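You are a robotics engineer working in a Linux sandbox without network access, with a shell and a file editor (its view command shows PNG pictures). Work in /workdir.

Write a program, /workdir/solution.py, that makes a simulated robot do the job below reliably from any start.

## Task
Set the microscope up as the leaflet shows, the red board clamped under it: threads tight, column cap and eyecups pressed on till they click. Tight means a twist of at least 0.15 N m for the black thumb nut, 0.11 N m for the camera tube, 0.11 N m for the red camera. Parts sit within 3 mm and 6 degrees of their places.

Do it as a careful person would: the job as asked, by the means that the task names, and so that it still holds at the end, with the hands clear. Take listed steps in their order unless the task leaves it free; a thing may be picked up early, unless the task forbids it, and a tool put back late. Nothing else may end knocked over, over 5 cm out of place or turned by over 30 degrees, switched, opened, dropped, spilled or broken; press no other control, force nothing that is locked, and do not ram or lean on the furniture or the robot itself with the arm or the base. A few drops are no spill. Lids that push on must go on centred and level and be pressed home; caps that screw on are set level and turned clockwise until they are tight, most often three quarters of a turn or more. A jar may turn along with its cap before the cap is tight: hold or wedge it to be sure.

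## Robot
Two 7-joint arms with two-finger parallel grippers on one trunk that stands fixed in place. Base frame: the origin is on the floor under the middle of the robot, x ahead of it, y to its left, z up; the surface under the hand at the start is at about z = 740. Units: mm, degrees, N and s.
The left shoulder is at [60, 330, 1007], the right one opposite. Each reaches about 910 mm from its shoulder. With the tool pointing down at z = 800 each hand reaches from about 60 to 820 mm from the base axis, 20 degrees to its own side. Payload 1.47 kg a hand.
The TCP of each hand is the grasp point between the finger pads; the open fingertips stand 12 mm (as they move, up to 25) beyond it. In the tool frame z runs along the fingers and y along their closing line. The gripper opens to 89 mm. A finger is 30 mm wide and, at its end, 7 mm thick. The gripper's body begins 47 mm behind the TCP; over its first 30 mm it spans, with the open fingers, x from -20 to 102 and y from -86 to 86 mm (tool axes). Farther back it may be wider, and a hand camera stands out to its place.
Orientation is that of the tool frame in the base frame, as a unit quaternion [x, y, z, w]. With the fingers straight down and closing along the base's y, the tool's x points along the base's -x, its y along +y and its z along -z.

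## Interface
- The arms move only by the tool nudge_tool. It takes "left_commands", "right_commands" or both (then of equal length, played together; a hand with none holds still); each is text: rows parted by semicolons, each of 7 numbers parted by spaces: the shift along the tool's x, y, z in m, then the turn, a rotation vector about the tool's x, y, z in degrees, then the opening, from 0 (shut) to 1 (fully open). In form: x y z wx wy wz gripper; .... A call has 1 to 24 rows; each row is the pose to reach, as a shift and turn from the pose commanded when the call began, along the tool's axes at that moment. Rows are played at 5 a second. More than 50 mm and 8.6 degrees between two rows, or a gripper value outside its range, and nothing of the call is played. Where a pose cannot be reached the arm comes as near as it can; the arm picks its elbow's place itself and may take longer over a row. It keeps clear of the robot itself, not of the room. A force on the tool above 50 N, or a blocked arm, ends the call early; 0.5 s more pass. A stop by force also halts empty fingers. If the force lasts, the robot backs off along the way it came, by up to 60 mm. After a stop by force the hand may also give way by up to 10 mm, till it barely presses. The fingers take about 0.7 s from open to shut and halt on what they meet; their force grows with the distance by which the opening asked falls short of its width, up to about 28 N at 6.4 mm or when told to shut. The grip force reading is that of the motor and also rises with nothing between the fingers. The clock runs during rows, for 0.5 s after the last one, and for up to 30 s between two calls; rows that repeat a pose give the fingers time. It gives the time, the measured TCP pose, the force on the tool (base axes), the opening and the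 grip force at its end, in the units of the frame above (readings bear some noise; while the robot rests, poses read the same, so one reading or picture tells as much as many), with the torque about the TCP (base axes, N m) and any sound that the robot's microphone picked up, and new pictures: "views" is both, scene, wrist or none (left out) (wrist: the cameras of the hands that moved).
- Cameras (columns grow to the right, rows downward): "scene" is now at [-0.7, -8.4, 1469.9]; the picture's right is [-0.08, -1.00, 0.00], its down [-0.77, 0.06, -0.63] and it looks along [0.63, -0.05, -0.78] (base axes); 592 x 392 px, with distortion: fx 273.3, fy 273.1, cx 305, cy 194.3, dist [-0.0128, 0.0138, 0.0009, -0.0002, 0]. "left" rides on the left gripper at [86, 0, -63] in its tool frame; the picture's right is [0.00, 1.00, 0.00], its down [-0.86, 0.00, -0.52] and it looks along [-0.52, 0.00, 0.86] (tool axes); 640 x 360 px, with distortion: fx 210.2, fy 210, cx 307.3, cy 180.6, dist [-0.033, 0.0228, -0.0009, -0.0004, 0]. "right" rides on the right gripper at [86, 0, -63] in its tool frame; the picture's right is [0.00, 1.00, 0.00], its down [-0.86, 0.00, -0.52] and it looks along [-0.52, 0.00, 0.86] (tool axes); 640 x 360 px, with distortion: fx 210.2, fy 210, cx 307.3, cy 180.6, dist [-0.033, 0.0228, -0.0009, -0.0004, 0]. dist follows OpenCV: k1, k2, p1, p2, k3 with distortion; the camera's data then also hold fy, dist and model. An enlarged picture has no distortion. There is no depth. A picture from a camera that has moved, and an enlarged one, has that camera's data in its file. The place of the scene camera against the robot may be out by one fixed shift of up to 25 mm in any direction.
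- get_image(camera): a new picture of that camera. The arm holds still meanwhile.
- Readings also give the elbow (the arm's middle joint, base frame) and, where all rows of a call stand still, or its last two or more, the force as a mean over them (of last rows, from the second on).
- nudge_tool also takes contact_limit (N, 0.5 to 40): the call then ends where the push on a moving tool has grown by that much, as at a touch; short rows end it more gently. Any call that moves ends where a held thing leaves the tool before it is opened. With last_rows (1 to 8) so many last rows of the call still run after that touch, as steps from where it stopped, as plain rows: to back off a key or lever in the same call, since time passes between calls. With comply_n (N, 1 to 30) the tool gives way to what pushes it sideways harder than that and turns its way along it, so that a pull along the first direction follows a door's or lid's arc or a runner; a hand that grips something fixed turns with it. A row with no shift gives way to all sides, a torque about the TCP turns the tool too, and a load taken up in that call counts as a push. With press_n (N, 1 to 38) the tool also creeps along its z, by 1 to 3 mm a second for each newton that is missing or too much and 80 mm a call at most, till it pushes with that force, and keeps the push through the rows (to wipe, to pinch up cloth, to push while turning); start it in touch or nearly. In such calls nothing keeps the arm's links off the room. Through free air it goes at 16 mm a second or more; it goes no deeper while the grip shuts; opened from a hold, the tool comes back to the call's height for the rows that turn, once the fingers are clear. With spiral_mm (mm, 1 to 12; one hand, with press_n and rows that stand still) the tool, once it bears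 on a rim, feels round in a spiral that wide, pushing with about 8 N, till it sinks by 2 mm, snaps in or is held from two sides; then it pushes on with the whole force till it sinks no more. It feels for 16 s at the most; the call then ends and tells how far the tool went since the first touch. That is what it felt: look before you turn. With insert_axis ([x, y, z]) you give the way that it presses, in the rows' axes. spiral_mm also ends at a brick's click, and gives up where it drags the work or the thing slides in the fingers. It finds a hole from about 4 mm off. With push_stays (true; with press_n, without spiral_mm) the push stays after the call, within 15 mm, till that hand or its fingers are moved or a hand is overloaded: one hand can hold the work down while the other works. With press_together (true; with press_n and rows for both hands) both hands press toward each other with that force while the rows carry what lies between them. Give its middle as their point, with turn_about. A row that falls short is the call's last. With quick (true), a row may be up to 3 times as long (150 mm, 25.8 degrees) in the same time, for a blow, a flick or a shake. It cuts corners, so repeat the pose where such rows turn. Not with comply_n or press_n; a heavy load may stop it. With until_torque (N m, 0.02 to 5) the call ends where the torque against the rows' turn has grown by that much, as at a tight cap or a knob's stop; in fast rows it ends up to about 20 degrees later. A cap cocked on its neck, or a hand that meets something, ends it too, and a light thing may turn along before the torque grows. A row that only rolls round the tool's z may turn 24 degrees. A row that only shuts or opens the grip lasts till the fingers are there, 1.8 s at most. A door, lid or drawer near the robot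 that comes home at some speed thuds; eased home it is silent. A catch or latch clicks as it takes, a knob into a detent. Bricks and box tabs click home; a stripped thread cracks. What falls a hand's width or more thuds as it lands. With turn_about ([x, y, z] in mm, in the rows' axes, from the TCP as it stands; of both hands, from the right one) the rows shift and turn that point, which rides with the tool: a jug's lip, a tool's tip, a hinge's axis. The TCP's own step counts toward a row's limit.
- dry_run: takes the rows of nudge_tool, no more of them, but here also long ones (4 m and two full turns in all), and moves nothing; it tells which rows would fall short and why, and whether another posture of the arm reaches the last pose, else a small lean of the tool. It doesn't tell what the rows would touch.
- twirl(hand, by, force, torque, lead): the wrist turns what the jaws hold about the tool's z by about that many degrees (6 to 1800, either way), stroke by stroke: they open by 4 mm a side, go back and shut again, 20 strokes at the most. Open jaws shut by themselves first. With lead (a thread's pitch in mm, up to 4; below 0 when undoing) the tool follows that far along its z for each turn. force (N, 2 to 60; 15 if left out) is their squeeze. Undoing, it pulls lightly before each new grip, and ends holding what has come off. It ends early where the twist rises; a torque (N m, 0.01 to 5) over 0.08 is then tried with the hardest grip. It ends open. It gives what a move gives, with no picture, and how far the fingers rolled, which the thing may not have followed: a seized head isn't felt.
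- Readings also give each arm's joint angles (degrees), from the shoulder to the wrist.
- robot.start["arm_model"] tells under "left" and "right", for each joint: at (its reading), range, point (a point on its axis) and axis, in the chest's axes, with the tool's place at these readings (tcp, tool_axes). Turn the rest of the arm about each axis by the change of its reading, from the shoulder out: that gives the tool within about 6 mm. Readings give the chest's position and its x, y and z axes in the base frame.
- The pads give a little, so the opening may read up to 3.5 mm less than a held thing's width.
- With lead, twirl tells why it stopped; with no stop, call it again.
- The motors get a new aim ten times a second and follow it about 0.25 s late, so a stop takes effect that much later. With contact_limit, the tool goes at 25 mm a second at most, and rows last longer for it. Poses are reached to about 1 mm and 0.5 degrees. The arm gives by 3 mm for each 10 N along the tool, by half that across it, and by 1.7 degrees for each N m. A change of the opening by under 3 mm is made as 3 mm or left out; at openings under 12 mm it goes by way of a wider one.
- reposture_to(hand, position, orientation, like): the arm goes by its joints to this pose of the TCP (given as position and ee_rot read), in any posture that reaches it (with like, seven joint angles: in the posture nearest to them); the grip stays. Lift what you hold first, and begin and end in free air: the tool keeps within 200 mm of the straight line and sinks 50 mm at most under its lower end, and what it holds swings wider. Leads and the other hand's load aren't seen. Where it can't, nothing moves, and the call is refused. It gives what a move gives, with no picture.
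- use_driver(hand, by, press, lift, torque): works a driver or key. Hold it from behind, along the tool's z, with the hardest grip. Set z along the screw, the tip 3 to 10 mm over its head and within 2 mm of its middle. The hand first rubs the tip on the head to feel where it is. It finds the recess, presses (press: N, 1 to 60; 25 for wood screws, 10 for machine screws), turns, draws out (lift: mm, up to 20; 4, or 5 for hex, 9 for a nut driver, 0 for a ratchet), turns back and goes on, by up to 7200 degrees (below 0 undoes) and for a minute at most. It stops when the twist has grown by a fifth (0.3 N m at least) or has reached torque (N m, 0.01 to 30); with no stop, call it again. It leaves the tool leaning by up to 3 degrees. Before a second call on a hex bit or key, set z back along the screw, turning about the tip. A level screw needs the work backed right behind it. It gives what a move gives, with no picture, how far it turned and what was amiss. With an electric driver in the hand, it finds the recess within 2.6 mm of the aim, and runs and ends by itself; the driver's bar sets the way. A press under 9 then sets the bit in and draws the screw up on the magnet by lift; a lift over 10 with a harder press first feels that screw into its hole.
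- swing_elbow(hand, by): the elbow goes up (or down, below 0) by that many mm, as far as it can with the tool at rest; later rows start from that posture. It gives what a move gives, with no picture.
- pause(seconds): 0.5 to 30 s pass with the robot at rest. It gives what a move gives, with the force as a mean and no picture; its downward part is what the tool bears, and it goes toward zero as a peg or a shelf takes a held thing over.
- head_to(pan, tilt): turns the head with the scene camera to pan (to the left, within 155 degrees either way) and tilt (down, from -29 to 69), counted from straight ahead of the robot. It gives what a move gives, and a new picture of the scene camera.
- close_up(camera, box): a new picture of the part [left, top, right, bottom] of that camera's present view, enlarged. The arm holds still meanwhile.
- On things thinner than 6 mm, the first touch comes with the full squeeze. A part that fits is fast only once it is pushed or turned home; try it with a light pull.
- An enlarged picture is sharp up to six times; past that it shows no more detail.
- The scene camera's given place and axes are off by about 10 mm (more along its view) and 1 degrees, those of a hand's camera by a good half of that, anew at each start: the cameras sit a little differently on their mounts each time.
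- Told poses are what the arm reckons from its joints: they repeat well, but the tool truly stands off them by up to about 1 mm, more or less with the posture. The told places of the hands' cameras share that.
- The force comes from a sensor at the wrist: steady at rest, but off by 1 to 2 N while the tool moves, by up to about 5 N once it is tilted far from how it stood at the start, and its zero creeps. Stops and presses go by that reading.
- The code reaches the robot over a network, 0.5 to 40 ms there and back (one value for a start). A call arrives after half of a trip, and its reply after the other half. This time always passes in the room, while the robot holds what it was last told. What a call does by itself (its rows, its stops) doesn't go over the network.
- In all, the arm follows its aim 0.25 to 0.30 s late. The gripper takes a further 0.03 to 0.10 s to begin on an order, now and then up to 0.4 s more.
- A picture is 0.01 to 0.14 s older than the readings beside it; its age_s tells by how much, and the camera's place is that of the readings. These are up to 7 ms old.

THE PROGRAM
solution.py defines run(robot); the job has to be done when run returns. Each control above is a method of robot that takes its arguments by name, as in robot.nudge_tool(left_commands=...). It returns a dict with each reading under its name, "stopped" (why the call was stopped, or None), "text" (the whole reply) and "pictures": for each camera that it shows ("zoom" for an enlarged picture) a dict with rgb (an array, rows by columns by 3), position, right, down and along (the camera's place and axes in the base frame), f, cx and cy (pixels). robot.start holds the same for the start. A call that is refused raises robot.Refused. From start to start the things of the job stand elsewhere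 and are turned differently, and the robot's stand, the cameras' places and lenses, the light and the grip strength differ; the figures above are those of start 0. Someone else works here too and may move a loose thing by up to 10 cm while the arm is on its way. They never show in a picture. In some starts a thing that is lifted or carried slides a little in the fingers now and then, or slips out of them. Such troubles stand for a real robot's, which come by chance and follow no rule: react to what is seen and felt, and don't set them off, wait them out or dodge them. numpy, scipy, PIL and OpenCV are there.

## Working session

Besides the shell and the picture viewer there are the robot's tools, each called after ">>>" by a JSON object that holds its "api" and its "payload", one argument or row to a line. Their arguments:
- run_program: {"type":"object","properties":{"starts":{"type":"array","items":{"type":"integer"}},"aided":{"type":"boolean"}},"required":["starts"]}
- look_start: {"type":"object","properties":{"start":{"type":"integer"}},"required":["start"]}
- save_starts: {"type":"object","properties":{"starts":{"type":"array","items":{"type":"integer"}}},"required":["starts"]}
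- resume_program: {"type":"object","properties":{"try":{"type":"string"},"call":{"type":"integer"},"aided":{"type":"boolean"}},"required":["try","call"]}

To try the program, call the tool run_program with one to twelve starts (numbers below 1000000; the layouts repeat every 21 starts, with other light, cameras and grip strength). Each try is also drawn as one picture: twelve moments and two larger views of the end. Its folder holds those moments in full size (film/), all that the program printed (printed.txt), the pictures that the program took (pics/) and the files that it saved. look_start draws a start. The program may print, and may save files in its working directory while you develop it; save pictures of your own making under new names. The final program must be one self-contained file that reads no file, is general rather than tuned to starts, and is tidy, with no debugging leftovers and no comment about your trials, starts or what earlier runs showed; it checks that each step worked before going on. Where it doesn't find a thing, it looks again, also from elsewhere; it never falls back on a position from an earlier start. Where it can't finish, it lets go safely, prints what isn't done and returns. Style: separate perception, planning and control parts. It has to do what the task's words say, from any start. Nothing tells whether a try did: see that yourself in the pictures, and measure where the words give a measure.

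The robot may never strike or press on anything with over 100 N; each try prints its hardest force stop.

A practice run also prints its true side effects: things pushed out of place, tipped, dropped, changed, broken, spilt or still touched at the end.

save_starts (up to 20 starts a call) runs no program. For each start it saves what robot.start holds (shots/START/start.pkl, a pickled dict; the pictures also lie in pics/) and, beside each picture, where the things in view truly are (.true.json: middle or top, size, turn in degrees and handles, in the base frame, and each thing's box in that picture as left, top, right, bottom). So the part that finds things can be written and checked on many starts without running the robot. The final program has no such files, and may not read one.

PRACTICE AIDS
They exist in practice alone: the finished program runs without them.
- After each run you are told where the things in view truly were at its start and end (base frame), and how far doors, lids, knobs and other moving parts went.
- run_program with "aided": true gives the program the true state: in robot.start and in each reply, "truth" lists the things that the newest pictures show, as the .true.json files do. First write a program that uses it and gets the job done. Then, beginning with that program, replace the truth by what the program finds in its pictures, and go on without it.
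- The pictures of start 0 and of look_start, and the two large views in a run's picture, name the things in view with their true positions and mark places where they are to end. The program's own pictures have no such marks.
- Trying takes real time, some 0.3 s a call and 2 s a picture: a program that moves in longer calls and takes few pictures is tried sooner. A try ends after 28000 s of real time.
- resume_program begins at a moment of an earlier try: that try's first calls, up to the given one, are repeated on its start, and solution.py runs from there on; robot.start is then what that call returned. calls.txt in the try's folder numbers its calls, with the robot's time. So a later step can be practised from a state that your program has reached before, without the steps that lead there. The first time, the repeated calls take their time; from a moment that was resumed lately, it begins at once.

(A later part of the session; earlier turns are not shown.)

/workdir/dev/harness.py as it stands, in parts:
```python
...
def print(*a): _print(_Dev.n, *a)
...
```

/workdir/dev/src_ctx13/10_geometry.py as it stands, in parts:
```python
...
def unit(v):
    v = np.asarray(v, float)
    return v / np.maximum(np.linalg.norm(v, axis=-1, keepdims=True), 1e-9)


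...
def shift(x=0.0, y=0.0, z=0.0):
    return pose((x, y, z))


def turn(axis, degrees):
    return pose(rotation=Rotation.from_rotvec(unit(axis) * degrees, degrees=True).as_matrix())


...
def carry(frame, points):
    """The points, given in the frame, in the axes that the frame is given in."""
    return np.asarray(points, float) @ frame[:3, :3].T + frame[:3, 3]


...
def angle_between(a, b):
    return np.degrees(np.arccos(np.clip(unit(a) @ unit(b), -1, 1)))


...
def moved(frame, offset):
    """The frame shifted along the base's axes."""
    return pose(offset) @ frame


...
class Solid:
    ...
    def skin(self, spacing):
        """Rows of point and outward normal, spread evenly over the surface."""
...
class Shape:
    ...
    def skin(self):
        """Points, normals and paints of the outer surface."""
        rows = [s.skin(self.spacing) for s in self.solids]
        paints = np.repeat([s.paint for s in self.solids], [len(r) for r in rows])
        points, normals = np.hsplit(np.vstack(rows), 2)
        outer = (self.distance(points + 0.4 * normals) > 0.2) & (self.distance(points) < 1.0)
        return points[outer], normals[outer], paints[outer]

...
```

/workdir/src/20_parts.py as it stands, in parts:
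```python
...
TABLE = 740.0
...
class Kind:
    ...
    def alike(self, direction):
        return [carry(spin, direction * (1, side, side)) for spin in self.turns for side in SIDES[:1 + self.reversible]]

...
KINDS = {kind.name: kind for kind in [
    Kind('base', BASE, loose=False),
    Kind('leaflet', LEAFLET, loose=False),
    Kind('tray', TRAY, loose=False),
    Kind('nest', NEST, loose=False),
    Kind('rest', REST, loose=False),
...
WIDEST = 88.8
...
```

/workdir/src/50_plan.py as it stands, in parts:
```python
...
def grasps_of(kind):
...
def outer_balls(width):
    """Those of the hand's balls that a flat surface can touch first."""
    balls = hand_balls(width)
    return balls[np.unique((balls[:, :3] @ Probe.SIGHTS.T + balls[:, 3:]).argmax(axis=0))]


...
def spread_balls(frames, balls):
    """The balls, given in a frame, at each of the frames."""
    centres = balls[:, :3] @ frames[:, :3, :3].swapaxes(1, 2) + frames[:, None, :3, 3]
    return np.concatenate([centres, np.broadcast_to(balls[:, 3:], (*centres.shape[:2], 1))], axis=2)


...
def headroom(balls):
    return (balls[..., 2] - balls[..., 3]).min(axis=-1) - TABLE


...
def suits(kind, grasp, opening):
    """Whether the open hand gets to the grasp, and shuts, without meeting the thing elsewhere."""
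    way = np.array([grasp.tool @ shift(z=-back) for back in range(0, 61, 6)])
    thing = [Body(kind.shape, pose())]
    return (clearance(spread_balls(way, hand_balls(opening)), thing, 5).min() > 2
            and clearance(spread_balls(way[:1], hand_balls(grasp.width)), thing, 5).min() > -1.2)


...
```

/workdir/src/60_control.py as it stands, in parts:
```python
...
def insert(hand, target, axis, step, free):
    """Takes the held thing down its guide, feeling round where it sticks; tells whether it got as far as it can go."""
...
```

```bash
cd /workdir; cat src/60_control.py
```

```text
# =====================================================================================
# Control: one hand, with its camera and its senses
# =====================================================================================

class Trouble(Exception):
    """Something went otherwise than planned."""


class NoLeg(Trouble):
    """No way is known to move a thing on."""


class Slip(Trouble):
    """The fingers have lost what they held."""


def surroundings(body, margin):
    """Points round the body, as far as the margin from it."""
    points = carry(body.frame, body.shape.hull)
    return np.vstack([points + margin * side * axis for side in SIDES for axis in (X, Y, Z)])


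def square(frame, reach):
    return carry(frame, [(x * reach, y * reach, 0) for x, y in CORNERS])


class Hand:
    """The aim is where the tool would be without a load; the rows of a call count from there."""

    MOST_ROWS, SWING, GIVE = 24, 7.0, np.array([0.15, 0.15, 0.3])

    def __init__(self, robot, limb):
        self.robot, self.limb, self.name = robot, limb, limb.name
        self.read(robot.start)
        self.camera = Camera(robot.start['pictures'][self.name], self.frame)
        self.aim, self.opening, self.clicked = self.frame, WIDEST, False
        self.load = self.held = None

    def read(self, reply):
        def reading(name):
            return np.array(reply[f'{self.name}_{name}'], float)
        self.frame = pose(reading('position'), Rotation.from_quat(reading('ee_rot')).as_matrix())
        self.force, self.torque, self.width = reading('wrist_force'), reading('ft_torque'), float(reading('grip_width'))
        self.elbow, self.angles = reading('elbow'), reading('joint angles')
        self.stopped, self.text = reply['stopped'], reply['text']

    def nudge(self, frames, **options):
        twists = [twist_of(inverse(self.aim) @ frame) / (1000, 1000, 1000, 1, 1, 1) for frame in frames]
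        rows = ';'.join(' '.join(f'{value:.5f}' for value in (*twist, self.opening / WIDEST)) for twist in twists)
        try:
            self.read(self.robot.nudge_tool(**{f'{self.name}_commands': rows}, **options))
        except self.robot.Refused as refusal:
            raise Trouble(f'a move was refused: {refusal}') from None
        heard = self.text.partition('heard:')[2].partition('\n')[0]
        self.clicked |= 'snap' in heard or 'click' in heard
        if self.load:
            self.load.frame = self.frame @ self.held
            if self.width < 1.5 or 'left the tool' in self.text:
                self.aim, self.load = self.frame, None
                raise Slip('it slipped out of the fingers')

    def play(self, frames, loaded=False, **options):
        """Sends the tool through the frames; tells whether it got to the last without a stop."""
        while len(frames):
            frames = [*self.steps(self.aim, frames[0], 48, 8.5), *frames[1:]]
            part, frames = frames[:self.MOST_ROWS], frames[self.MOST_ROWS:]
            self.nudge(part, **options)
            distance, angle = gap(part[-1], self.frame)
            if self.stopped or 'press_n' in options or distance > (15 if loaded else 2) or angle > 3:
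                self.aim = self.frame
            else:
                self.aim = part[-1] if loaded else blend(part[-1], self.frame, 0.5)
            if self.stopped or distance > 15:
                return False
        return True

    @staticmethod
    def steps(start, end, stride, swing=SWING):
        distance, angle = gap(start, end)
        count = int(max(distance / stride, angle / swing)) + 1
        return [blend(start, end, (k + 1) / count) for k in range(count)]

    def glide(self, target, stride=30.0, **options):
        done = self.play(self.steps(self.aim, target, stride), **options)
        return self.glide(target, stride, **options) if 'left the tool' in self.text else done

    def travel(self, target, bodies):
        """Takes the tool, with what it holds, to the target round the bodies."""
        balls = hand_balls(round(max(self.opening, self.width)), 12)
        if self.load:
            balls = np.vstack([balls, shape_balls(self.load.shape, self.held)])
        bodies = [body for body in bodies if body is not self.load]
        states = find_way(self.limb, self.aim, target, balls, bodies, bool(self.load))
        if states is None:
            raise Trouble('there is no free way')
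        frames = self.limb.along(states, 30 if self.load else 40, self.SWING)
        for part in np.array_split(frames, 3 if angle_between(target[:3, 2], -Z) > 40 else 1):
            if not self.play(part):
                self.limb.shunned.append(target)
                raise Trouble('the arm did not get there')
            if self.elbow[2] < self.limb.shoulder[2]:
                with suppress(self.robot.Refused):
                    self.read(self.robot.swing_elbow(hand=self.name, by=80))

    def take_posture(self, frame, angles):
        """Goes to the frame by the joints, so that they end near these angles; tells whether it could."""
        with suppress(self.robot.Refused):
            self.read(self.robot.reposture_to(
                hand=self.name, position=frame[:3, 3].tolist(), like=angles.tolist(),
                orientation=Rotation.from_matrix(frame[:3, :3]).as_quat().tolist()))
            self.aim = self.frame
            return True
        return False

    def unwind(self):
        """Brings the joints home, the elbow up and out; a wrist that has flipped over goes first, bit by bit."""
        joints = self.limb.joints
        if not self.take_posture(self.limb.home, joints.HOME) and self.angles[5] < 0:
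            for angles in np.linspace(self.angles, np.r_[self.angles[:4], joints.HOME[4:]], 9)[1:]:
                self.take_posture(joints.links(angles)[0], angles)
            self.take_posture(self.limb.home, joints.HOME)

    def set_opening(self, opening):
        self.opening, self.load = float(np.clip(opening, 0, WIDEST)), None
        self.play([self.aim], loaded=True)

    def push(self, direction, newtons, rows, **options):
        """Creeps along the direction till the tool pushes with this force."""
        self.play([self.aim] * rows, press_n=newtons, insert_axis=(direction @ self.aim[:3, :3]).tolist(), **options)

    def bend(self, free):
        """How far the arm is bent by the force that has come on top of the free one."""
        return self.aim[:3, :3] @ (self.GIVE * ((self.force - free) @ self.aim[:3, :3]))

    def bear(self, force):
        """Moves by as much as the arm has to bend for the force on the tool to become this."""
        self.play([moved(self.aim, self.bend(force))] * 3, loaded=True)

    def relax(self, free):
        """Gives way till the tool no longer pushes."""
        for _ in range(3):
            if np.linalg.norm(self.force - free) > 4:
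                self.bear(free)
        self.aim = self.frame

    def moment_about(self, frame):
        """The torque (N m) on the tool about the frame's z."""
        return (self.torque + np.cross(self.frame[:3, 3] - frame[:3, 3], self.force) / 1000) @ frame[:3, 2]

    def view(self, box):
        picture = self.robot.close_up(camera=self.name, box=[int(round(side)) for side in box])['pictures']['zoom']
        return View(picture, self.camera, self.width)

    def view_of(self, points):
        return self.view(self.camera.box_round(carry(inverse(self.frame), points)))


# =====================================================================================
# Control: moves that go by feel
# =====================================================================================

def lower(hand, target, axis, guided, beyond=3.5):
    """Lowers the tool along the axis till it bears, slowly where it may touch; gives its height over the target."""
    heights = sorted({*np.arange(guided + 3, guided - 4, -1.2), *np.linspace(guided - 4, 3, 8 * (guided > 12)),
                      *np.arange(min(3, guided - 4), -beyond, -1.0)}, reverse=True)
    if hand.glide(moved(target, axis * (guided + 5)), stride=5, contact_limit=8):
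        hand.play([moved(target, axis * height) for height in heights], contact_limit=5)
    return (hand.frame - target)[:3, 3] @ axis


def insert(hand, target, axis, step, free):
    """Takes the held thing down its guide, feeling round where it sticks; tells whether it got as far as it can go."""
    def astray():
        return gap(level_with(hand.frame, pose(target[:3, 3]) @ aligned(pose(), axis)), target)[0] > 4.5

    enough = 3.5 if not (step.twist or step.press) else min(step.guided + 2, 9.5)
    left = lower(hand, target, axis, step.guided, 3.5 if step.drop else 5)
    for _ in range(4 * (step.guided > 3)):
        if not enough - 1 < left < step.guided + 3.5 or astray():
            break
        bend = hand.bend(free)
        hand.glide(moved(hand.aim, bend - axis * (bend @ axis)))
        hand.push(-axis, 10, 3, spiral_mm=4)
        hand.relax(free)
        before, left = left, (hand.frame - target)[:3, 3] @ axis
        if left > before - 1.5:
            break
    return left < enough and not astray()


def press(hand, target, axis, line):
    """Sets the fingertips down along the axis and presses against the line, harder and harder, till something clicks."""
    free = hand.force
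    lower(hand, target, axis, 9)
    for newtons in (10, 15, 20, 24, 28, 32, 35, 38, 40, 41, 42, 42):
        if not hand.clicked and gap(hand.frame, target)[0] < 11:
            hand.bear(free + newtons * line)
    hand.relax(free)
    hand.glide(moved(target, 30 * axis), stride=10)


class Screwing:
    """Runs a held thing down its thread stroke by stroke, and tightens it in small turns."""

    NUDGE, SLACK, DRAG = 3.0, 0.06, 0.12
    SNUG, RISE = 0.04, 0.004

    def __init__(self, hand, step, visit, free):
        self.hand, self.step, self.visit, self.free = hand, step, visit, free
        self.thing, self.tool, self.width = hand.load, inverse(hand.held), hand.width
        self.start, self.angle = hand.aim @ hand.held, 0.0
        self.idles, self.twists = [], [0.0] * 3

    def turn_to(self, angle, pace=8.2, **options):
        angles = np.linspace(self.angle, angle, int(abs(angle - self.angle) / pace) + 2)[1:]
        done = self.hand.play([self.start @ turn(Z, -each) @ self.tool for each in angles], loaded=True, **options)
        self.angle = angle if done else -twist_of(inverse(self.start) @ self.hand.aim @ inverse(self.tool))[5]
        return done

    def centre(self):
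        """Shifts the axis to where the fingers feel it."""
        across = self.hand.bend(self.free) @ self.start[:3, :3] * (1, 1, 0)
        self.start = self.start @ pose(0.7 * across.clip(-1, 1))

    def engage(self):
        """Makes the first stroke slowly and under a light push, so that the thread takes."""
        hand, axis = self.hand, self.visit.frame[:3, 2]
        for _ in range(3):
            if abs((hand.force - self.free) @ axis - 3.5) > 1.5:
                hand.bear(self.free + 4 * axis)
        self.start = hand.aim @ hand.held
        self.turn_to(STROKE, 4, until_torque=0.15)

    def regrip(self):
        """Goes back for another stroke, noting what the sensor reads with open fingers at both its ends."""
        hand = self.hand
        hand.set_opening(self.visit.opening)
        if self.angle < STROKE - 20:
            self.turn_to(STROKE)
        at_end, height = hand.moment_about(self.start), carry(inverse(self.visit.frame), self.start[:3, 3])[2]
        self.start = self.start @ shift(z=-self.step.lead * STROKE / 360 * (height > -1.5))
        self.turn_to(0)
        self.idles.append((hand.moment_about(self.start), at_end))
        self.free = hand.force
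        hand.set_opening(0)
        if hand.width < self.width - 4:
            raise Slip('it is no longer on its thread')
        self.centre()

    def feel(self):
        """The twist (N m) with which the thing resists, as the median of the last readings."""
        idle = np.interp(self.angle, (0, STROKE), np.mean(self.idles[-5:], axis=0))
        self.twists.append(self.hand.moment_about(self.start) - idle)
        return np.median(self.twists[-3:])

    def run(self, enough):
        """Turns till the twist is more than enough, or stays level as the fingers slip; gives that twist."""
        strokes = int(360 / STROKE * (self.step.guided / self.step.lead + 2))
        self.engage()
        careful = 6 * (self.angle < STROKE)
        self.regrip()
        for _ in range(strokes + 400):
            if self.angle > STROKE - 1:
                if len(self.idles) > strokes:
                    break
                self.regrip()
            if careful:
                self.turn_to(min(self.angle + self.NUDGE, STROKE))
            elif not self.turn_to(STROKE, until_torque=0.1):
                careful = 6
            twist = self.feel()
            self.thing.frame = self.start @ turn(Z, -self.angle)
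            if twist > enough:
                return twist
            if np.sum(np.greater(self.twists[-30:], self.DRAG)) >= 24:
                return np.median(self.twists[-15:])
            careful = 5 if twist > self.SLACK or self.twists[-1] > 1.5 * self.SLACK else max(careful - 1, 0)
            if not careful:
                self.centre()
        return 0.0

    def tighten(self):
        return self.run(1.5 * self.step.twist) > self.step.twist

    def snug(self):
        """Turns till the thing bears, and back till it only just does; tells whether it came to bear."""
        twist = self.run(0.07)
        self.turn_to(self.angle - np.clip((twist - self.SNUG) / self.RISE, 0, 25))
        return twist > self.SNUG
```

```bash
cd /workdir/dev; for s in 17 4 5; do awk '/== drop board/{f=1} f{print} /RECOVERED board/{exit}' ../runs/026_start$s/log.txt | grep -v "survey\|mounts\|repos" > /tmp/b.txt; grep -E -B9 "did not get hold" /tmp/b.txt | cut -c1-200; echo ...;  grep -A12 "^ plan.*board" /tmp/b.txt | tail -13 | cut -c1-200; echo; done
```

```text
 SEEN [('(669 -359 742)', 0)]
 plan 1.0s board right w34 g0/4.0 (668,-358,740 l0 r110 o48)>(465,100,740 l0 r136 o48)
  #390 t793 nudge r11 p(668.9 -359.4 906.5) F(0.4 -0.8 0.7) T(0.12 0.04 0.00) w88.8 g0  
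 refit board True (669.7 -359.4 742.0) tilt 0.0 d (1.1 -0.4 0.0) a0.1 q(0.92 0.89) shot 161
  #392 t794 nudge r3 p(669.4 -358.7 830.4) F(0.5 -0.5 0.5) T(0.07 0.07 0.01) w48.1 g0  
 refit board True (669.3 -359.6 742.0) tilt 0.0 d (-0.3 -0.2 0.0) a0.1 q(0.88 0.86) shot 162
  #394 t795 nudge r1 p(669.8 -359.5 801.3) F(0.1 -1.1 0.4) T(0.14 0.03 0.00) w48.1 g0  
  #395 t799 nudge r14 p(669.5 -359.5 763.4) F(-0.1 -0.7 1.6) T(0.06 0.03 -0.01) w48.1 g0 {'contact_limit': 6} 
  #396 t800 nudge r1 p(670.7 -358.4 768.8) F(-1.5 -0.2 9.0) T(0.02 0.10 0.01) w0.0 g22  
 !! TROUBLE the fingers did not get hold of it
...
 plan 1.0s board right w34 g0/4.0 (668,-358,740 l0 r110 o48)>(465,100,740 l0 r136 o48)
  #390 t793 nudge r11 p(668.9 -359.4 906.5) F(0.4 -0.8 0.7) T(0.12 0.04 0.00) w88.8 g0  
 refit board True (669.7 -359.4 742.0) tilt 0.0 d (1.1 -0.4 0.0) a0.1 q(0.92 0.89) shot 161
  #392 t794 nudge r3 p(669.4 -358.7 830.4) F(0.5 -0.5 0.5) T(0.07 0.07 0.01) w48.1 g0  
 refit board True (669.3 -359.6 742.0) tilt 0.0 d (-0.3 -0.2 0.0) a0.1 q(0.88 0.86) shot 162
  #394 t795 nudge r1 p(669.8 -359.5 801.3) F(0.1 -1.1 0.4) T(0.14 0.03 0.00) w48.1 g0  
  #395 t799 nudge r14 p(669.5 -359.5 763.4) F(-0.1 -0.7 1.6) T(0.06 0.03 -0.01) w48.1 g0 {'contact_limit': 6} 
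  #396 t800 nudge r1 p(670.7 -358.4 768.8) F(-1.5 -0.2 9.0) T(0.02 0.10 0.01) w0.0 g22  
 !! TROUBLE the fingers did not get hold of it
  #397 t802 nudge r1 p(670.8 -358.5 769.8) F(0.4 -0.5 1.7) T(0.09 0.03 0.00) w8.1 g0  
  #398 t805 nudge r6 p(669.4 -359.5 813.4) F(0.5 -0.7 0.4) T(0.10 0.07 0.00) w8.1 g0 {'contact_limit': 15} 
  #399 t808 nudge r13 p(300.2 -479.6 1061.0) F(0.9 -0.8 0.6) T(0.12 0.13 -0.01) w8.1 g0  
  #401 t811 nudge l9 p(516.5 510.4 1049.5) F(0.4 0.0 0.6) T(-0.02 0.05 -0.04) w88.3 g0  

 SEEN [('(695 -302 742)', 0)]
 plan 1.9s board right w34 g0/7.0 (695,-302,740 l0 r100 o48)>(464,-49,740 l0 r66 o48)
  #414 t846 nudge r12 p(696.6 -284.9 907.6) F(0.7 -0.3 -0.4) T(0.04 0.08 0.01) w88.4 g0  
 refit board True (696.7 -302.4 742.0) tilt 0.0 d (1.4 -0.3 -0.0) a0.1 q(0.94 0.93) shot 199
  #416 t847 nudge r3 p(699.0 -285.8 831.1) F(0.1 0.1 -0.4) T(-0.01 -0.01 0.02) w48.5 g0  
 refit board True (696.4 -302.3 742.0) tilt 0.0 d (-0.3 0.1 0.0) a0.0 q(0.86 0.94) shot 200
  #418 t848 nudge r2 p(697.9 -286.8 800.9) F(-0.3 0.1 -0.5) T(-0.02 -0.05 0.01) w48.5 g0  
  #419 t851 nudge r13 p(698.6 -286.5 763.8) F(-0.4 -0.1 -0.4) T(0.01 -0.07 0.01) w48.5 g0 {'contact_limit': 6} 
  #420 t853 nudge r1 p(699.8 -286.6 767.5) F(0.3 -0.1 4.6) T(-0.05 -0.05 0.02) w0.0 g22  
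 !! TROUBLE the fingers did not get hold of it
...
 plan 1.9s board right w34 g0/7.0 (695,-302,740 l0 r100 o48)>(464,-49,740 l0 r66 o48)
  #414 t846 nudge r12 p(696.6 -284.9 907.6) F(0.7 -0.3 -0.4) T(0.04 0.08 0.01) w88.4 g0  
 refit board True (696.7 -302.4 742.0) tilt 0.0 d (1.4 -0.3 -0.0) a0.1 q(0.94 0.93) shot 199
  #416 t847 nudge r3 p(699.0 -285.8 831.1) F(0.1 0.1 -0.4) T(-0.01 -0.01 0.02) w48.5 g0  
 refit board True (696.4 -302.3 742.0) tilt 0.0 d (-0.3 0.1 0.0) a0.0 q(0.86 0.94) shot 200
  #418 t848 nudge r2 p(697.9 -286.8 800.9) F(-0.3 0.1 -0.5) T(-0.02 -0.05 0.01) w48.5 g0  
  #419 t851 nudge r13 p(698.6 -286.5 763.8) F(-0.4 -0.1 -0.4) T(0.01 -0.07 0.01) w48.5 g0 {'contact_limit': 6} 
  #420 t853 nudge r1 p(699.8 -286.6 767.5) F(0.3 -0.1 4.6) T(-0.05 -0.05 0.02) w0.0 g22  
 !! TROUBLE the fingers did not get hold of it
  #421 t854 nudge r1 p(700.0 -286.6 768.0) F(0.0 0.0 1.0) T(-0.01 -0.05 0.00) w8.1 g0  
  #422 t857 nudge r6 p(697.9 -286.2 814.2) F(-0.3 0.0 -0.4) T(0.01 -0.05 0.00) w8.1 g0 {'contact_limit': 15} 
  #423 t861 nudge r15 p(299.2 -479.0 1059.7) F(-0.1 -0.2 -0.3) T(0.02 0.00 0.01) w8.1 g0  
  #425 t864 nudge l7 p(544.8 472.1 1050.4) F(0.0 -0.2 -0.1) T(0.02 -0.01 -0.02) w88.4 g0  

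 SEEN [('(659 -270 742)', 0)]
 plan 1.7s board right w34 g0/4.0 (658,-269,739 l0 r26 o48)>(490,-500,740 l0 r38 o48)
  #291 t602 nudge r12 p(659.5 -271.6 905.9) F(0.2 -0.8 0.1) T(0.10 0.03 0.00) w88.8 g0  
 refit board True (658.4 -271.2 742.0) tilt 0.0 d (-0.5 -1.3 -0.0) a0.1 q(0.91 0.91) shot 108
  #293 t604 nudge r3 p(659.2 -270.4 830.8) F(0.0 -0.2 0.4) T(0.04 0.00 0.00) w48.8 g0  
 refit board True (659.0 -270.6 742.0) tilt 0.0 d (0.6 0.6 0.0) a0.0 q(0.71 0.94) shot 109
  #295 t605 nudge r1 p(658.6 -270.2 801.4) F(0.1 -0.3 0.3) T(0.04 0.02 0.00) w48.8 g0  
  #296 t608 nudge r14 p(659.3 -271.1 763.6) F(0.0 -0.2 0.2) T(0.03 0.01 0.01) w48.8 g0 {'contact_limit': 6} 
  #297 t610 nudge r1 p(660.9 -269.4 768.5) F(0.3 0.1 7.1) T(0.06 0.04 0.01) w0.0 g22  
 !! TROUBLE the fingers did not get hold of it
...
 plan 1.7s board right w34 g0/4.0 (658,-269,739 l0 r26 o48)>(490,-500,740 l0 r38 o48)
  #291 t602 nudge r12 p(659.5 -271.6 905.9) F(0.2 -0.8 0.1) T(0.10 0.03 0.00) w88.8 g0  
 refit board True (658.4 -271.2 742.0) tilt 0.0 d (-0.5 -1.3 -0.0) a0.1 q(0.91 0.91) shot 108
  #293 t604 nudge r3 p(659.2 -270.4 830.8) F(0.0 -0.2 0.4) T(0.04 0.00 0.00) w48.8 g0  
 refit board True (659.0 -270.6 742.0) tilt 0.0 d (0.6 0.6 0.0) a0.0 q(0.71 0.94) shot 109
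  #295 t605 nudge r1 p(658.6 -270.2 801.4) F(0.1 -0.3 0.3) T(0.04 0.02 0.00) w48.8 g0  
  #296 t608 nudge r14 p(659.3 -271.1 763.6) F(0.0 -0.2 0.2) T(0.03 0.01 0.01) w48.8 g0 {'contact_limit': 6} 
  #297 t610 nudge r1 p(660.9 -269.4 768.5) F(0.3 0.1 7.1) T(0.06 0.04 0.01) w0.0 g22  
 !! TROUBLE the fingers did not get hold of it
  #298 t611 nudge r1 p(660.9 -269.3 769.4) F(0.2 0.3 2.0) T(0.04 0.01 0.00) w7.6 g0  
  #299 t615 nudge r6 p(659.0 -271.4 812.3) F(0.1 -0.3 0.2) T(0.04 0.01 0.00) w8.1 g0 {'contact_limit': 15} 
  #300 t618 nudge r14 p(300.2 -479.1 1060.3) F(0.0 0.0 0.5) T(0.00 0.01 0.00) w8.1 g0  
  #302 t625 nudge l24 p(404.9 584.6 1054.0) F(0.3 -1.2 0.4) T(0.16 0.07 0.01) w88.8 g0  
```

```bash
cd /workdir/dev; for r in ../runs/025_start* ../runs/026_start*; do awk '/== drop board/{f=1} f{print} /RECOVERED board|FAILED board/{f=0}' $r/log.txt | grep -v "survey\|mounts\|repos" | grep -E "^ plan.*board|contact_limit': 6" -A1 | grep -E "^ plan|contact_limit': 6|w[0-9.]+ g2[0-9]" | sed -E 's/ T\([^)]*\)//; s/  #[0-9]+ t[0-9]+ nudge//; s/\{.contact_limit.: 6\}//; s/stops so far.*//' | cut -c1-100 | tr '\n' '|' | sed 's/| plan/\n plan/g' | tail -n +2; echo; done | grep -v '^$' | cut -c1-260
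```

```text
 plan 1.5s board right w34 g0/5.4 (658,-432,745 l0 r120 o48)>(464,-25,740 l0 r38 o48)| r13 p(674.6 -411.5 769.8) F(-1.0 0.9 0.0) w48.9 g0  |
 plan 1.0s board right w34 g0/4.0 (668,-358,740 l0 r110 o48)>(465,100,740 l0 r136 o48)| r14 p(669.5 -359.5 763.4) F(-0.1 -0.7 1.6) w48.1 g0  | r1 p(670.7 -358.4 768.8) F(-1.5 -0.2 9.0) w0.0 g22  |
 plan 1.3s board right w34 g0/4.0 (727,-350,740 l0 r115 o48)>(464,150,740 l0 r109 o48)| r14 p(727.6 -351.2 763.1) F(0.2 0.3 -0.2) w48.4 g0  | r1 p(728.4 -351.5 764.5) F(0.7 -0.2 2.2) w34.0 g28  |
 plan 1.5s board right w34 g0/5.6 (653,-374,740 l0 r81 o48)>(490,-75,740 l0 r210 o48)| r14 p(651.8 -370.0 763.2) F(-0.1 0.5 0.5) w48.4 g0  | r1 p(652.1 -369.6 764.9) F(0.6 0.6 3.1) w34.0 g28  |
 plan 1.9s board right w34 g0/7.0 (695,-302,740 l0 r100 o48)>(464,-49,740 l0 r66 o48)| r13 p(698.6 -286.5 763.8) F(-0.4 -0.1 -0.4) w48.5 g0  | r1 p(699.8 -286.6 767.5) F(0.3 -0.1 4.6) w0.0 g22  |
 plan 1.7s board right w34 g0/4.0 (658,-269,739 l0 r26 o48)>(490,-500,740 l0 r38 o48)| r14 p(659.3 -271.1 763.6) F(0.0 -0.2 0.2) w48.8 g0  | r1 p(660.9 -269.4 768.5) F(0.3 0.1 7.1) w0.0 g22  |
```

```bash
cd /workdir/dev; cat > /tmp/t1.py <<'E'
import sys; sys.path.insert(0,'/workdir/dev')
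from p4 import *
for name in ('cap','nut','eyecup'):
    k=KINDS[name]; G=grasps_of(k); R=k.rests
    def feas(att):
        fr=np.array([shift(z=TABLE)@att@s for s in k.turns]); ln=np.full(len(G),99.)
        for j,g in enumerate(G):
            T=fr@g.tool; L=np.degrees(np.arccos(-T[:,2,2].clip(-1,1))); T=T[L<70]; L=L[L<70]
            if not len(T): continue
            h=np.minimum(headroom(spread_balls(T,outer_balls(g.width))),headroom(spread_balls(T,outer_balls(min(g.width+7,WIDEST)))))>1.2
            if h.any() and suits(k,g,round(min(g.width+7,WIDEST),1)): ln[j]=L[h].min()
        return ln
    a=feas(R[2]); print(name,'com',k.shape.skin[0].mean(axis=0).round(1),'leans upside down',sorted(set(a[a<99].round())))
    up=R[1][:3,:3]@max(k.alike(R[2][2,:3]),key=lambda u:u@R[1][2,:3])
    for ang in (15,10,6,0):
        t=turn(unit(np.cross(up,Z)),ang)@R[1]; t=moved(t,(4.5-carry(t,k.shape.hull)[:,2].min())*Z)
        b=feas(t); ok=(a<99)&(b<99); print('  ',ang,'tilt',round(angle_between(t[:3,2],Z)),sorted((int(x),int(y)) for x,y in zip(a[ok],b[ok]))[::-1][:8])
E
OMP_NUM_THREADS=1 python3 /tmp/t1.py
```

```text
cap com [ 0.  -0.   8.6] leans upside down [np.float64(0.0), np.float64(22.0), np.float64(35.0), np.float64(47.0), np.float64(60.0)]
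   15 tilt 105 [(59, 14), (59, 14), (46, 27), (46, 27), (35, 39), (35, 39), (35, 39), (35, 39)]
   10 tilt 100 [(59, 19), (59, 19), (46, 32), (46, 32), (35, 44), (35, 44), (35, 44), (35, 44)]
   6 tilt 96 [(59, 23), (59, 23), (46, 36), (46, 36), (35, 48), (35, 48), (35, 48), (35, 48)]
   0 tilt 90 [(59, 29), (59, 29), (35, 54), (35, 54), (35, 54), (22, 67), (22, 67), (22, 67)]
nut com [0.  0.  7.2] leans upside down [np.float64(0.0), np.float64(22.0), np.float64(35.0)]
   15 tilt 105 [(35, 39), (34, 39)]
   10 tilt 100 []
   6 tilt 96 []
   0 tilt 90 []
eyecup com [-0.   0.   7.2] leans upside down [np.float64(0.0), np.float64(22.0), np.float64(35.0), np.float64(47.0), np.float64(60.0)]
   15 tilt 95 [(59, 25), (59, 25), (46, 38), (46, 38), (35, 50), (35, 50), (21, 63), (21, 63)]
   10 tilt 90 [(59, 30), (59, 30), (35, 55), (21, 68)]
   6 tilt 86 [(59, 34), (59, 34)]
   0 tilt 80 [(59, 40), (59, 40)]
```

```bash
cd /workdir; cat src/45_scene.py; sed -n '/^def variants/,/^def find_things/p' src/40_search.py
```

```text
# =====================================================================================
# Perception: what is known of the table, kept up to date by close looks
# =====================================================================================

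FIXTURES = [kind for kind in KINDS.values() if not kind.loose]


class Scene:
    def __init__(self):
        self.things, self.placed, self.sighted, self.outline = [], {}, set(), None

    def others(self, *things):
        return [thing for thing in self.things if thing not in things]

    def loose(self, kind):
        return [thing for thing in self.things if thing.kind is kind and thing not in self.placed.values()]

    def evidence(self, views, explained):
        evidence = [Evidence(view, self.outline) for view in views]
        for item, body in product(evidence, explained):
            item.explain(body)
        return evidence

    def find_fixtures(self, views, finger_views):
        """Finds the table and what stands fixed on it, and with their help how the cameras sit."""
        cameras = {view.camera for view in views}
        for camera in cameras:
            camera.table_colour = table_colour_of([view for view in views if view.camera is camera])
            calibrate_mount([view for view in finger_views if view.camera is camera])
        self.outline = table_outline(self.evidence(views, ()))
        evidence = self.evidence(views, ())
        self.things = [guess.thing for guess in find_things(FIXTURES, evidence, self.outline)]
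        for leaflet in self.loose(KINDS['leaflet']):
            slid = [Guess(Thing(leaflet.kind, leaflet.frame @ shift(y=slide))) for slide in range(-96, 97, 12)]
            leaflet.frame = best_of(slid, self.evidence(views, self.others(leaflet)), self.others(leaflet)).thing.frame
        self.placed = {thing.kind.name: thing for thing in self.things if thing.kind.name == 'base'}
        flat = [thing for thing in self.things if thing.kind.name != 'leaflet']
        sightings = [(thing, view) for thing in flat for view in views_of(thing, evidence, len(views))]
        sightings += [(view.cover[0], view.uncovered()) for view in finger_views]
        unknowns = [FreeMount(camera.mount) for camera in cameras]
        unknowns += [FreeBody([thing], (8, 8, 0.5, 0.1, 0.1, 3)) for thing in flat]
        fit_edges(sightings, unknowns, stages=COARSE_TO_FINE + COARSE_TO_FINE[-1:])

    def find_loose(self, kinds, views):
        """Keeps the loose things that are still where they were and seeks the rest; tells whether all are sure."""
        fixed = [thing for thing in self.things if not thing.kind.loose or thing in self.placed.values()]
        evidence, missing, kept, unsure = self.evidence(views, fixed), list(kinds), [], []
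        for thing in self.others(*fixed):
            guess = best_of([Guess(Thing(thing.kind, thing.frame))], evidence, self.others(thing))
            still = thing.kind.apart(thing.frame, guess.thing.frame)[0] < 4
            if still and guess.support * guess.poise > Guess.SURE and guess.share > 0.1 and thing.kind in missing:
                kept.append(thing)
                missing.remove(thing.kind)
            else:
                unsure.append(replace(guess, thing=thing))
        for item, thing in product(evidence, kept):
            item.explain(thing)
        found = find_things(missing, evidence, self.outline, fixed + kept)
        for guess in found:
            self.settle(guess.thing, guess.thing.centre + Z)
        elsewhere = [old for old in unsure if all(
            new.thing.kind is not old.thing.kind or old.thing.kind.apart(old.thing.frame, new.thing.frame)[0] > 12
            for new in found)]
        ranked = [(guess.support, guess.thing) for guess in found]
        ranked += [(max(old.support * old.poise, Guess.SURE * (old.thing in self.sighted)), old.thing) for old in elsewhere]
        doubts = 0
        for support, thing in sorted(ranked, key=lambda item: -item[0]):
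            if thing.kind in missing:
                missing.remove(thing.kind)
                kept.append(thing)
                doubts += support < Guess.SURE
        self.things = fixed + kept
        return not missing and not doubts

    def settle(self, thing, eye):
        """Takes a thing that is seen nearly in a stable attitude, or nearly on a top, to be so; gives its slack."""
        slack = np.array([1.5, 1.5, 1.5, 2, 2, 2.0])
        if thing.kind.unrest(thing.frame) < 3:
            thing.frame, slack[3:5] = thing.kind.levelled(thing.frame), 0.01
        corners = carry(thing.frame, thing.shape.hull)
        foot = corners[corners[:, 2] < corners[:, 2].min() + 0.3].mean(axis=0)
        fixtures = [other for other in self.things if not other.kind.loose]
        tops = [top for top in TOPS if all(other.distance([[*foot[:2], top + 4]])[0] > -1.5 for other in fixtures)]
        rise = min((top - corners[:, 2].min() for top in tops), key=abs, default=np.inf)
        if -3.5 < rise < 6:
            sight = unit(eye - thing.centre)
            thing.frame, slack[2] = moved(thing.frame, sight * rise / max(sight[2], 0.5)), 0.05
        return slack

    def refit(self, thing, views):
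        """Fits a lying thing to close views; tells whether it is there."""
        def scouted(frame, spread):
            trial = Thing(kind, frame)
            return Guess(trial, support=scout_edges([trial], views, np.array(spread), others)).weigh(evidence).prop(others)

        def worth(guess):
            return guess.support * guess.poise

        def credit(guess):
            return max(guess.support - 0.15, 0) * guess.poise * len(visible_edges(guess.thing, views[-1], others)[0])

        kind, others = thing.kind, self.others(thing)
        evidence = self.evidence(views, others)
        frames = [thing.frame, kind.levelled(thing.frame)][:1 + (kind.unrest(thing.frame) > 1.5)]
        guess = max((scouted(frame, (2.5, 2.5, 1.5, 1.5, 1.5, 3)) for frame in frames), key=worth)
        if worth(guess) < Guess.CLEAR:
            rivals = variants(kind, thing.frame, evidence, True)
            best_of(rivals, evidence, others)
            guess = max([guess, *(rival for rival in rivals if worth(rival) > 1.15 * worth(guess))], key=worth)
        if thing not in self.sighted or worth(guess) < Guess.CLEAR:
            rivals = [scouted(frame, (2.5, 2.5, 2.5, 6, 6, 3)) for frame in lookalikes(guess.thing, views[-1].eye)]
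            guess = max([guess, *(rival for rival in rivals if credit(rival) > 1.1 * credit(guess))], key=credit)
        if guess.support < (Guess.FAIR if guess.share > 0.02 else Guess.CLEAR):
            return False
        thing.frame = kind.righted(guess.thing.frame)
        heed_mark(thing, evidence)
        heed_hollow(thing, views[-1], others)
        scout_edges([thing], views[-1:], self.settle(thing, views[-1].eye), others)
        self.sighted.add(thing)
        return True

    def refit_held(self, thing, view):
        """Fits a thing between the pads, where it can only have turned or slid, far only downward; tells if it is seen."""
        tool, others, expected, best = view.tool, self.others(thing), thing.frame, 0.0
        down = unit(tool[:3, 1] * tool[2, 1] - Z)
        stages = [(1, 0), (2.5, 0), (1, 2), *((2, slide) for slide in range(8, 29, 5))]
        for scale, slide in stages[:2 if thing.kind.soft else None]:
            trial = Thing(thing.kind, moved(expected, slide * down))
            if slide == 2:
                evidence = self.evidence([view], others)
                trial.frame = climb(trial.shape, trial.frame, evidence, (4, 0, 4, 0, 8, 0), axes=tool[:3, :3])
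            spread = np.array([2 * scale, 0.3, scale, 0.3, 2 * scale, 0.3])
            support = scout_edges([trial], [view], spread, others, tool)
            if support > max(1.25 * best, Guess.CLEAR if slide else Guess.LIKELY):
                best, thing.frame = support, trial.frame
            if best > Guess.CLEAR:
                break
        return best > 0

    def refit_stand(self, views):
        """Fits what has been set up so far, as a whole; tells whether it is there."""
        stand = list(self.placed.values())
        base = stand[0].frame
        upright = shift(*base[:2, 3], TABLE) @ turn(Z, heading(base[:3, 0])) @ inverse(base)
        expected, best = [upright @ thing.frame for thing in stand], 0.0
        for scale in (1, 3, 8):
            trials = [Thing(thing.kind, frame) for thing, frame in zip(stand, expected)]
            spread = np.array([2 * scale, 2 * scale, 0.1, 0.02, 0.02, 0.7 * scale])
            support = scout_edges(trials, views, spread, self.others(*stand))
            if support > max(1.2 * best, Guess.LIKELY):
                best = support
                for thing, trial in zip(stand, trials):
                    thing.frame = trial.frame
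            if best > Guess.SURE:
                break
        return best > 0

    def refit_placed(self, things, views, play):
        """Fits a thing on the microscope, with those that it bears, within its play (mm; across, along its z)."""
        spread = np.array([play[0], play[0], play[1], 1.2 * play[0], 1.2 * play[0], 1.5 * play[0]])
        return scout_edges(things, views, spread, self.others(*things), things[0].frame @ pose(things[0].shape.centre))
def variants(kind, frame, evidence, tipped):
    """Guesses near the frame that suit the paints: with its tilt, a little off it and, if asked, far off it."""
    if not kind.loose:
        level = TABLE + kind.shape.hull[:, 2].min()
        return [Guess(Thing(kind, climb(kind.shape, frame, evidence, (9, 9, 0, 0, 0, 4), (level, level))))]
    middle, lowest = pose(carry(frame, kind.shape.centre)), carry(frame, kind.shape.hull)[:, 2].min()
    starts = [(frame, 0), (frame, 14)]
    starts += [(middle @ turn(turn(Z, side)[:3, 0], 35) @ inverse(middle) @ frame, 10) for side in range(0, 360, 60) if tipped]
    return [Guess(Thing(kind, climb(kind.shape, start, evidence, (3, 3, 3, tilt, tilt, 7), (TABLE, max(TABLE + 15, lowest + 12)))))
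            for start, tilt in starts]


def best_of(guesses, evidence, others):
    """Fits the edges of each guess, and gives the one that suits the views best."""
    for guess in guesses:
        thing = guess.thing
        slack = (3, 3, 2, 4, 4, 8) if thing.kind.loose else (8, 8, 0.5, 0.1, 0.1, 4)
        sightings = [(thing, view) for view in views_of(thing, evidence)]
        guess.support = fit_edges(sightings, [FreeBody([thing], slack)], others, COARSE_TO_FINE[thing.kind.loose:])
        thing.frame = thing.kind.righted(thing.frame)
        guess.weigh(evidence).prop(others)
    return max(guesses, key=lambda guess: guess.merit)


def best_guess(kind, evidence, outline, others, thorough):
    """The place that suits a thing of this kind best, by its paints and then by its edges."""
    guesses = [Guess(Thing(kind, pose()))]
    for rest in kind.rests:
        usual = kind.oddness(rest) < 5
        if usual or thorough:
            frames = sweep(kind, rest, evidence, outline, others, (4, 10)[thorough] if usual else 1)
            for rank, frame in enumerate(frames):
                guesses += variants(kind, frame, evidence, thorough and usual and rank < 2)
    guesses.sort(key=lambda guess: -guess.weigh(evidence).gain * guess.odds)
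    least = guesses[0].gain * (0 if thorough else 0.5)
    return best_of([guess for guess in guesses[:30 if thorough else 6] if guess.gain >= least], evidence, others)


def find_things(kinds, evidence, outline, known=()):
```

```bash
cd /workdir; sed -n '/^class Guess/,/^def variants/p' src/40_search.py | head -120; grep -h "refit .* True" runs/024_start*/log.txt | sed -E 's/.*q\(([0-9.]+) ([0-9.]+)\).*/\1/' | sort -n | head -20 | tr '\n' ' '; grep -h "refit cap True" runs/026_start*/log.txt | awk '{t=$8} t>5 && (t<85||t>95) && t<175' | cut -c1-120 | head -20; grep -n "refit" dev/harness.py | head
```

```text
class Guess:
    thing: Thing
    gain: float = 0.0
    share: float = 0.0
    support: float = 0.0
    poise: float = 1.0

    LIKELY, FAIR, SURE, CLEAR = 0.2, 0.28, 0.38, 0.5

    def weigh(self, evidence):
        (self.gain,), (self.share,) = probe_of(self.thing.shape, 400).score(self.thing.frame[None], evidence)
        return self

    def prop(self, others):
        """Discounts a guess that is out of balance, the more if it has nothing to lean on."""
        points = carry(self.thing.frame, probe_of(self.thing.shape, 200).points[:3].T)
        near = [other for other in others if np.linalg.norm(other.centre - points[0]) < other.shape.radius + 150]
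        leans = any(other.distance(points).min() < 4 for other in near)
        self.poise = np.interp(self.thing.kind.unrest(self.thing.frame), (3, 8), (1, 0.9 if leans else 0.5))
        return self

    @property
    def odds(self):
        return self.poise * (1 - 0.2 * min(self.thing.kind.oddness(self.thing.frame) / 30, 1))

    @property
    def merit(self):
        return self.gain * max(self.support - 0.1, 0.01) * self.odds


def views_of(body, evidence, most=4):
    """The views that show the body largest and nearest to their middle."""
    def worth(view):
        off = np.abs(view.project(body.centre) / view.size - 0.5).max()
        return (1.2 - off) / view.pixel_size(body.centre)
    views = [item.view for item in evidence if item.gains(probe_of(body.shape, 50), body.frame[None])[1][0] > 0]
    return sorted(views, key=worth, reverse=True)[:most]


def heed_mark(thing, evidence):
    """Turns the thing into that of its guises whose mark is where the views show it."""
    if thing.kind.mark:
        frames = np.array([thing.frame @ turn(Z, angle) for angle in range(0, 360, 360 // thing.kind.guises)])
        shares = probe_of(thing.shape, 40, thing.kind.mark).score(frames, evidence)[1]
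        thing.frame = frames[shares.argmax() if shares.max() > shares[0] + 0.1 else 0]


def heed_hollow(thing, view, others):
    """Turns a lid over so that its plain top faces the view if that side is evenly lit, and else its hollow."""
    kind, facing = thing.kind, thing.frame[:3, 2] @ unit(view.eye - thing.centre)
    if not kind.lid or abs(facing) < 0.4:
        return
    top = thing.frame if facing > 0 else kind.reversed(thing.frame)
    grid = np.array(list(product(*[np.linspace(-kind.lid / 2, kind.lid / 2, 50)] * 2, [kind.shape.bounds[1][2]])))
    points = carry(top, grid)
    pixels = view.project(points)
    seen = view.holds(pixels) & ~np.any([other.hides(points, view.eye) for other in (*others, *view.cover)], axis=0)
    if seen.mean() > 0.7:
        grey = cv2.GaussianBlur(view.rgb.mean(axis=2), (0, 0), 0.3 / view.pixel_size(thing.centre))
        shades = np.log(grey[tuple(pixels[seen].astype(int).T[::-1])] + 3)
        uneven = shades - grid[seen] @ np.linalg.lstsq(grid[seen], shades, rcond=None)[0]
        thing.frame = kind.reversed(top) if np.ptp(np.percentile(uneven, (8, 92))) > 0.4 else top


def lookalikes(thing, eye):
    """Frames in which a small thing shows nearly the same outline: end for end, and mirrored in the line of sight."""
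    middle, axis, sight = pose(thing.shape.centre), thing.frame[:3, 2], unit(eye - thing.centre)
    mirrored = 2 * (axis @ sight) * sight - axis
    ways = (-axis, mirrored, -mirrored) if thing.shape.radius < 30 and not thing.kind.reversible else ()
    return [aligned(thing.frame @ middle, way) @ inverse(middle) for way in ways
            if thing.kind.symmetry == Kind.ROUND or way[2] > axis[2] - 0.5]


def variants(kind, frame, evidence, tipped):
 refit arm True (552.2 362.0 775.6) tilt 5.1 d (-0.8 0.6 -0.5) a0.2 q(0.19 0.19 0.12 0.09 0.21 0.16 0.13 0.11 0.54) shot 157  refit arm True (552.9 361.4 776.2) tilt 5.2 d (1.2 -1.8 0.4) a1.1 q(0.60 0.46 0.54) shot 156  refit arm True (679.2 296.1 775.8) tilt 4.8 d (-0.2 0.1 0.1) a0.1 q(0.58 0.58 0.48) shot 107  refit arm True (679.3 295.9 775.7) tilt 4.7 d (-0.2 0.4 -0.2) a0.4 q(0.63 0.62 0.59) shot 106  refit arm True (706.3 391.2 777.0) tilt 10.1 d (-0.2 -1.0 -0.6) a0.3 q(0.39 0.29 0.31 0.29 0.30 0.31 0.10 0.13 0.64) shot 133  refit arm True (706.5 392.1 777.6) tilt 10.1 d (0.5 -0.5 0.6) a0.4 q(0.66 0.25 0.64) shot 132  refit arm True (713.5 530.7 778.6) tilt 3.8 d (-0.1 0.3 -0.0) a0.4 q(0.59 0.58 0.60) shot 82  refit arm True (713.6 530.4 778.7) tilt 3.9 d (-0.9 0.1 -0.3) a0.6 q(0.63 0.61 0.57) shot 81  refit arm True (746.8 349.0 777.2) tilt 5.6 d (-0.6 -0.4 -0.6) a0.3 q(0.68 0.68 0.68) shot 106  refit arm True (747.1 349.6 777.7) tilt 5.3 d (0.3 0.6 0.5) a0.9 q(0.53 0.51 0.54) shot 107  refit arm True (770.0 368.0 774.3) tilt 5.0 d (-0.5 1.0 0.3) a0.3 q(0.48 0.48 0.13 0.48 0.48 0.13 0.08 0.12 0.49) shot 85  refit arm True (770.4 367.1 774.0) tilt 5.2 d (-1.4 -0.9 -0.1) a0.6 q(0.61 0.61 0.52) shot 84  refit arm True (803.5 246.4 778.1) tilt 5.8 d (-0.7 0.7 -0.0) a0.7 q(0.58 0.57 0.43) shot 77  refit arm True (804.2 245.8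 778.1) tilt 5.7 d (-0.6 1.2 0.3) a0.4 q(0.60 0.60 0.46) shot 76  refit arm True (824.8 484.7 778.3) tilt 9.4 d (-0.1 -0.2 0.5) a1.5 q(0.66 0.34 0.48) shot 83  refit arm True (824.9 484.0 777.9) tilt 8.5 d (0.1 -0.7 -0.4) a2.2 q(0.52 0.50 0.43 0.43 0.51 0.47 0.21 0.37 0.52) shot 84  refit arm True (825.0 484.9 777.8) tilt 9.8 d (0.5 1.1 0.4) a1.9 q(0.69 0.59 0.53) shot 82  refit arm True (827.6 211.8 774.4) tilt 5.2 d (-0.8 -0.2 0.3) a1.2 q(0.26 0.18 0.32 0.16 0.19 0.19 0.10 0.17 0.36) shot 107  refit arm True (828.3 212.0 774.0) tilt 5.3 d (-1.6 -1.1 -0.2) a0.7 q(0.57 0.50 0.50) shot 106  refit camera True (707.0 -472.8 761.5) tilt 0.0 d (-0.3 -0.7 -0.0) a0.1 q(0.49 0.30 0.24 0.49 0.49 0.23 0.29 0.28 0.58) shot 237  refit cap True (467.3 -42.7 763.7) tilt 98.3 d (2.6 -18.2 6.7) a32.4 q(0.22 0.38 0.39 0.14 0.18 0.23 0.37 0.15 0.39) sh
 refit cap True (473.1 -47.7 756.9) tilt 150.5 d (5.8 -5.1 -6.8) a53.0 q(0.38 0.43 0.29 0.17 0.18 0.60 0.38 0.43 0.52) s
 refit cap True (492.3 -459.2 753.8) tilt 157.9 d (2.3 16.4 -3.2) a68.3 q(0.45 0.41 0.55 0.42 0.42 0.65 0.54 0.46 0.56) 
 refit cap True (465.4 -40.7 763.2) tilt 95.9 d (0.7 -16.3 6.2) a27.3 q(0.32 0.23 0.16 0.13 0.23 0.06 0.32 0.15 0.31) sh
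 refit cap True (470.9 -50.2 763.9) tilt 112.6 d (5.6 -9.5 0.7) a147.1 q(0.45 0.46 0.30 0.30 0.40 0.41 0.45 0.44 0.41) s
 refit cap True (491.6 -459.5 757.3) tilt 172.2 d (1.6 16.1 0.3) a96.9 q(0.37 0.27 0.51 0.39 0.24 0.44 0.47 0.61 0.61) s
 refit cap True (489.5 -456.2 749.3) tilt 173.9 d (0.2 -4.9 -11.7) a6.1 q(0.60 0.66 0.48 0.37 0.62 0.32 0.33 0.49 0.84) 
 refit cap True (477.9 -8.7 757.8) tilt 84.7 d (3.9 -2.8 -5.9) a178.6 q(0.24 0.25 0.39 0.42 0.26 0.51 0.39 0.41 0.53) sh
 refit cap True (453.1 135.5 754.1) tilt 160.9 d (13.6 10.8 -2.9) a108.3 q(0.46 0.49 0.46 0.49 0.45 0.37 0.45 0.51 0.53)
 refit cap True (475.0 -11.0 759.8) tilt 160.8 d (10.5 -11.3 2.8) a108.1 q(0.42 0.38 0.19 0.31 0.40 0.19 0.44 0.55 0.38)
 refit cap True (836.1 314.0 758.4) tilt 95.3 d (0.1 -0.4 1.4) a174.7 q(0.57 0.54 0.65 0.41 0.72) shot 322
 refit cap True (492.2 -458.7 753.5) tilt 141.1 d (2.2 16.9 -3.5) a61.6 q(0.29 0.39 0.45 0.32 0.39 0.54 0.55 0.57 0.48) 
 refit cap True (478.2 159.8 754.4) tilt 161.1 d (13.7 10.1 -2.6) a78.2 q(0.45 0.57 0.42 0.29 0.13 0.50 0.41 0.07 0.47) 
 refit cap True (493.2 -459.3 754.9) tilt 149.3 d (3.2 16.3 -2.1) a59.4 q(0.39 0.39 0.54 0.22 0.40 0.59 0.55 0.05 0.55) 
 refit cap True (476.5 158.1 758.7) tilt 166.7 d (12.0 8.4 1.7) a103.0 q(0.46 0.33 0.47 0.46 0.34 0.40 0.47 0.59 0.50) s
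 refit cap True (479.8 159.5 754.1) tilt 156.9 d (15.3 9.8 -2.9) a112.5 q(0.39 0.47 0.47 0.48 0.25 0.26 0.48 0.55 0.58) 
 refit cap True (480.7 158.5 754.6) tilt 148.2 d (16.2 8.8 -2.4) a58.2 q(0.49 0.45 0.47 0.29 0.16 0.50 0.43 0.22 0.56) s
 refit cap True (491.1 -457.8 753.3) tilt 162.2 d (1.1 17.8 -3.7) a74.5 q(0.34 0.39 0.63 0.41 0.39 0.59 0.48 0.09 0.57) 
 refit cap True (477.7 158.9 759.8) tilt 158.8 d (13.2 9.2 2.8) a111.0 q(0.42 0.39 0.41 0.48 0.33 0.36 0.50 0.49 0.54) s
 refit cap True (482.5 159.3 749.0) tilt 171.4 d (-5.7 2.1 -12.0) a8.6 q(0.67 0.66 0.54 0.59 0.35 0.42 0.36 0.29 0.85) s
58:@_wrap(Scene, 'refit')
61:    say(' refit', thing.kind.name, r, _v(thing.centre), 'tilt %.1f' % angle_between(thing.frame[:3, 2], Z), 'd', _v(thing.centre - carry(f, thing.shape.centre)), 'a%.1f' % thing.kind.apart(f, thing.frame)[1], _qs(), 'shot', len(_Dev.shots) - 1); return r
62:@_wrap(Scene, 'refit_held')
66:@_wrap(Scene, 'refit_stand')
70:@_wrap(Scene, 'refit_placed')
```

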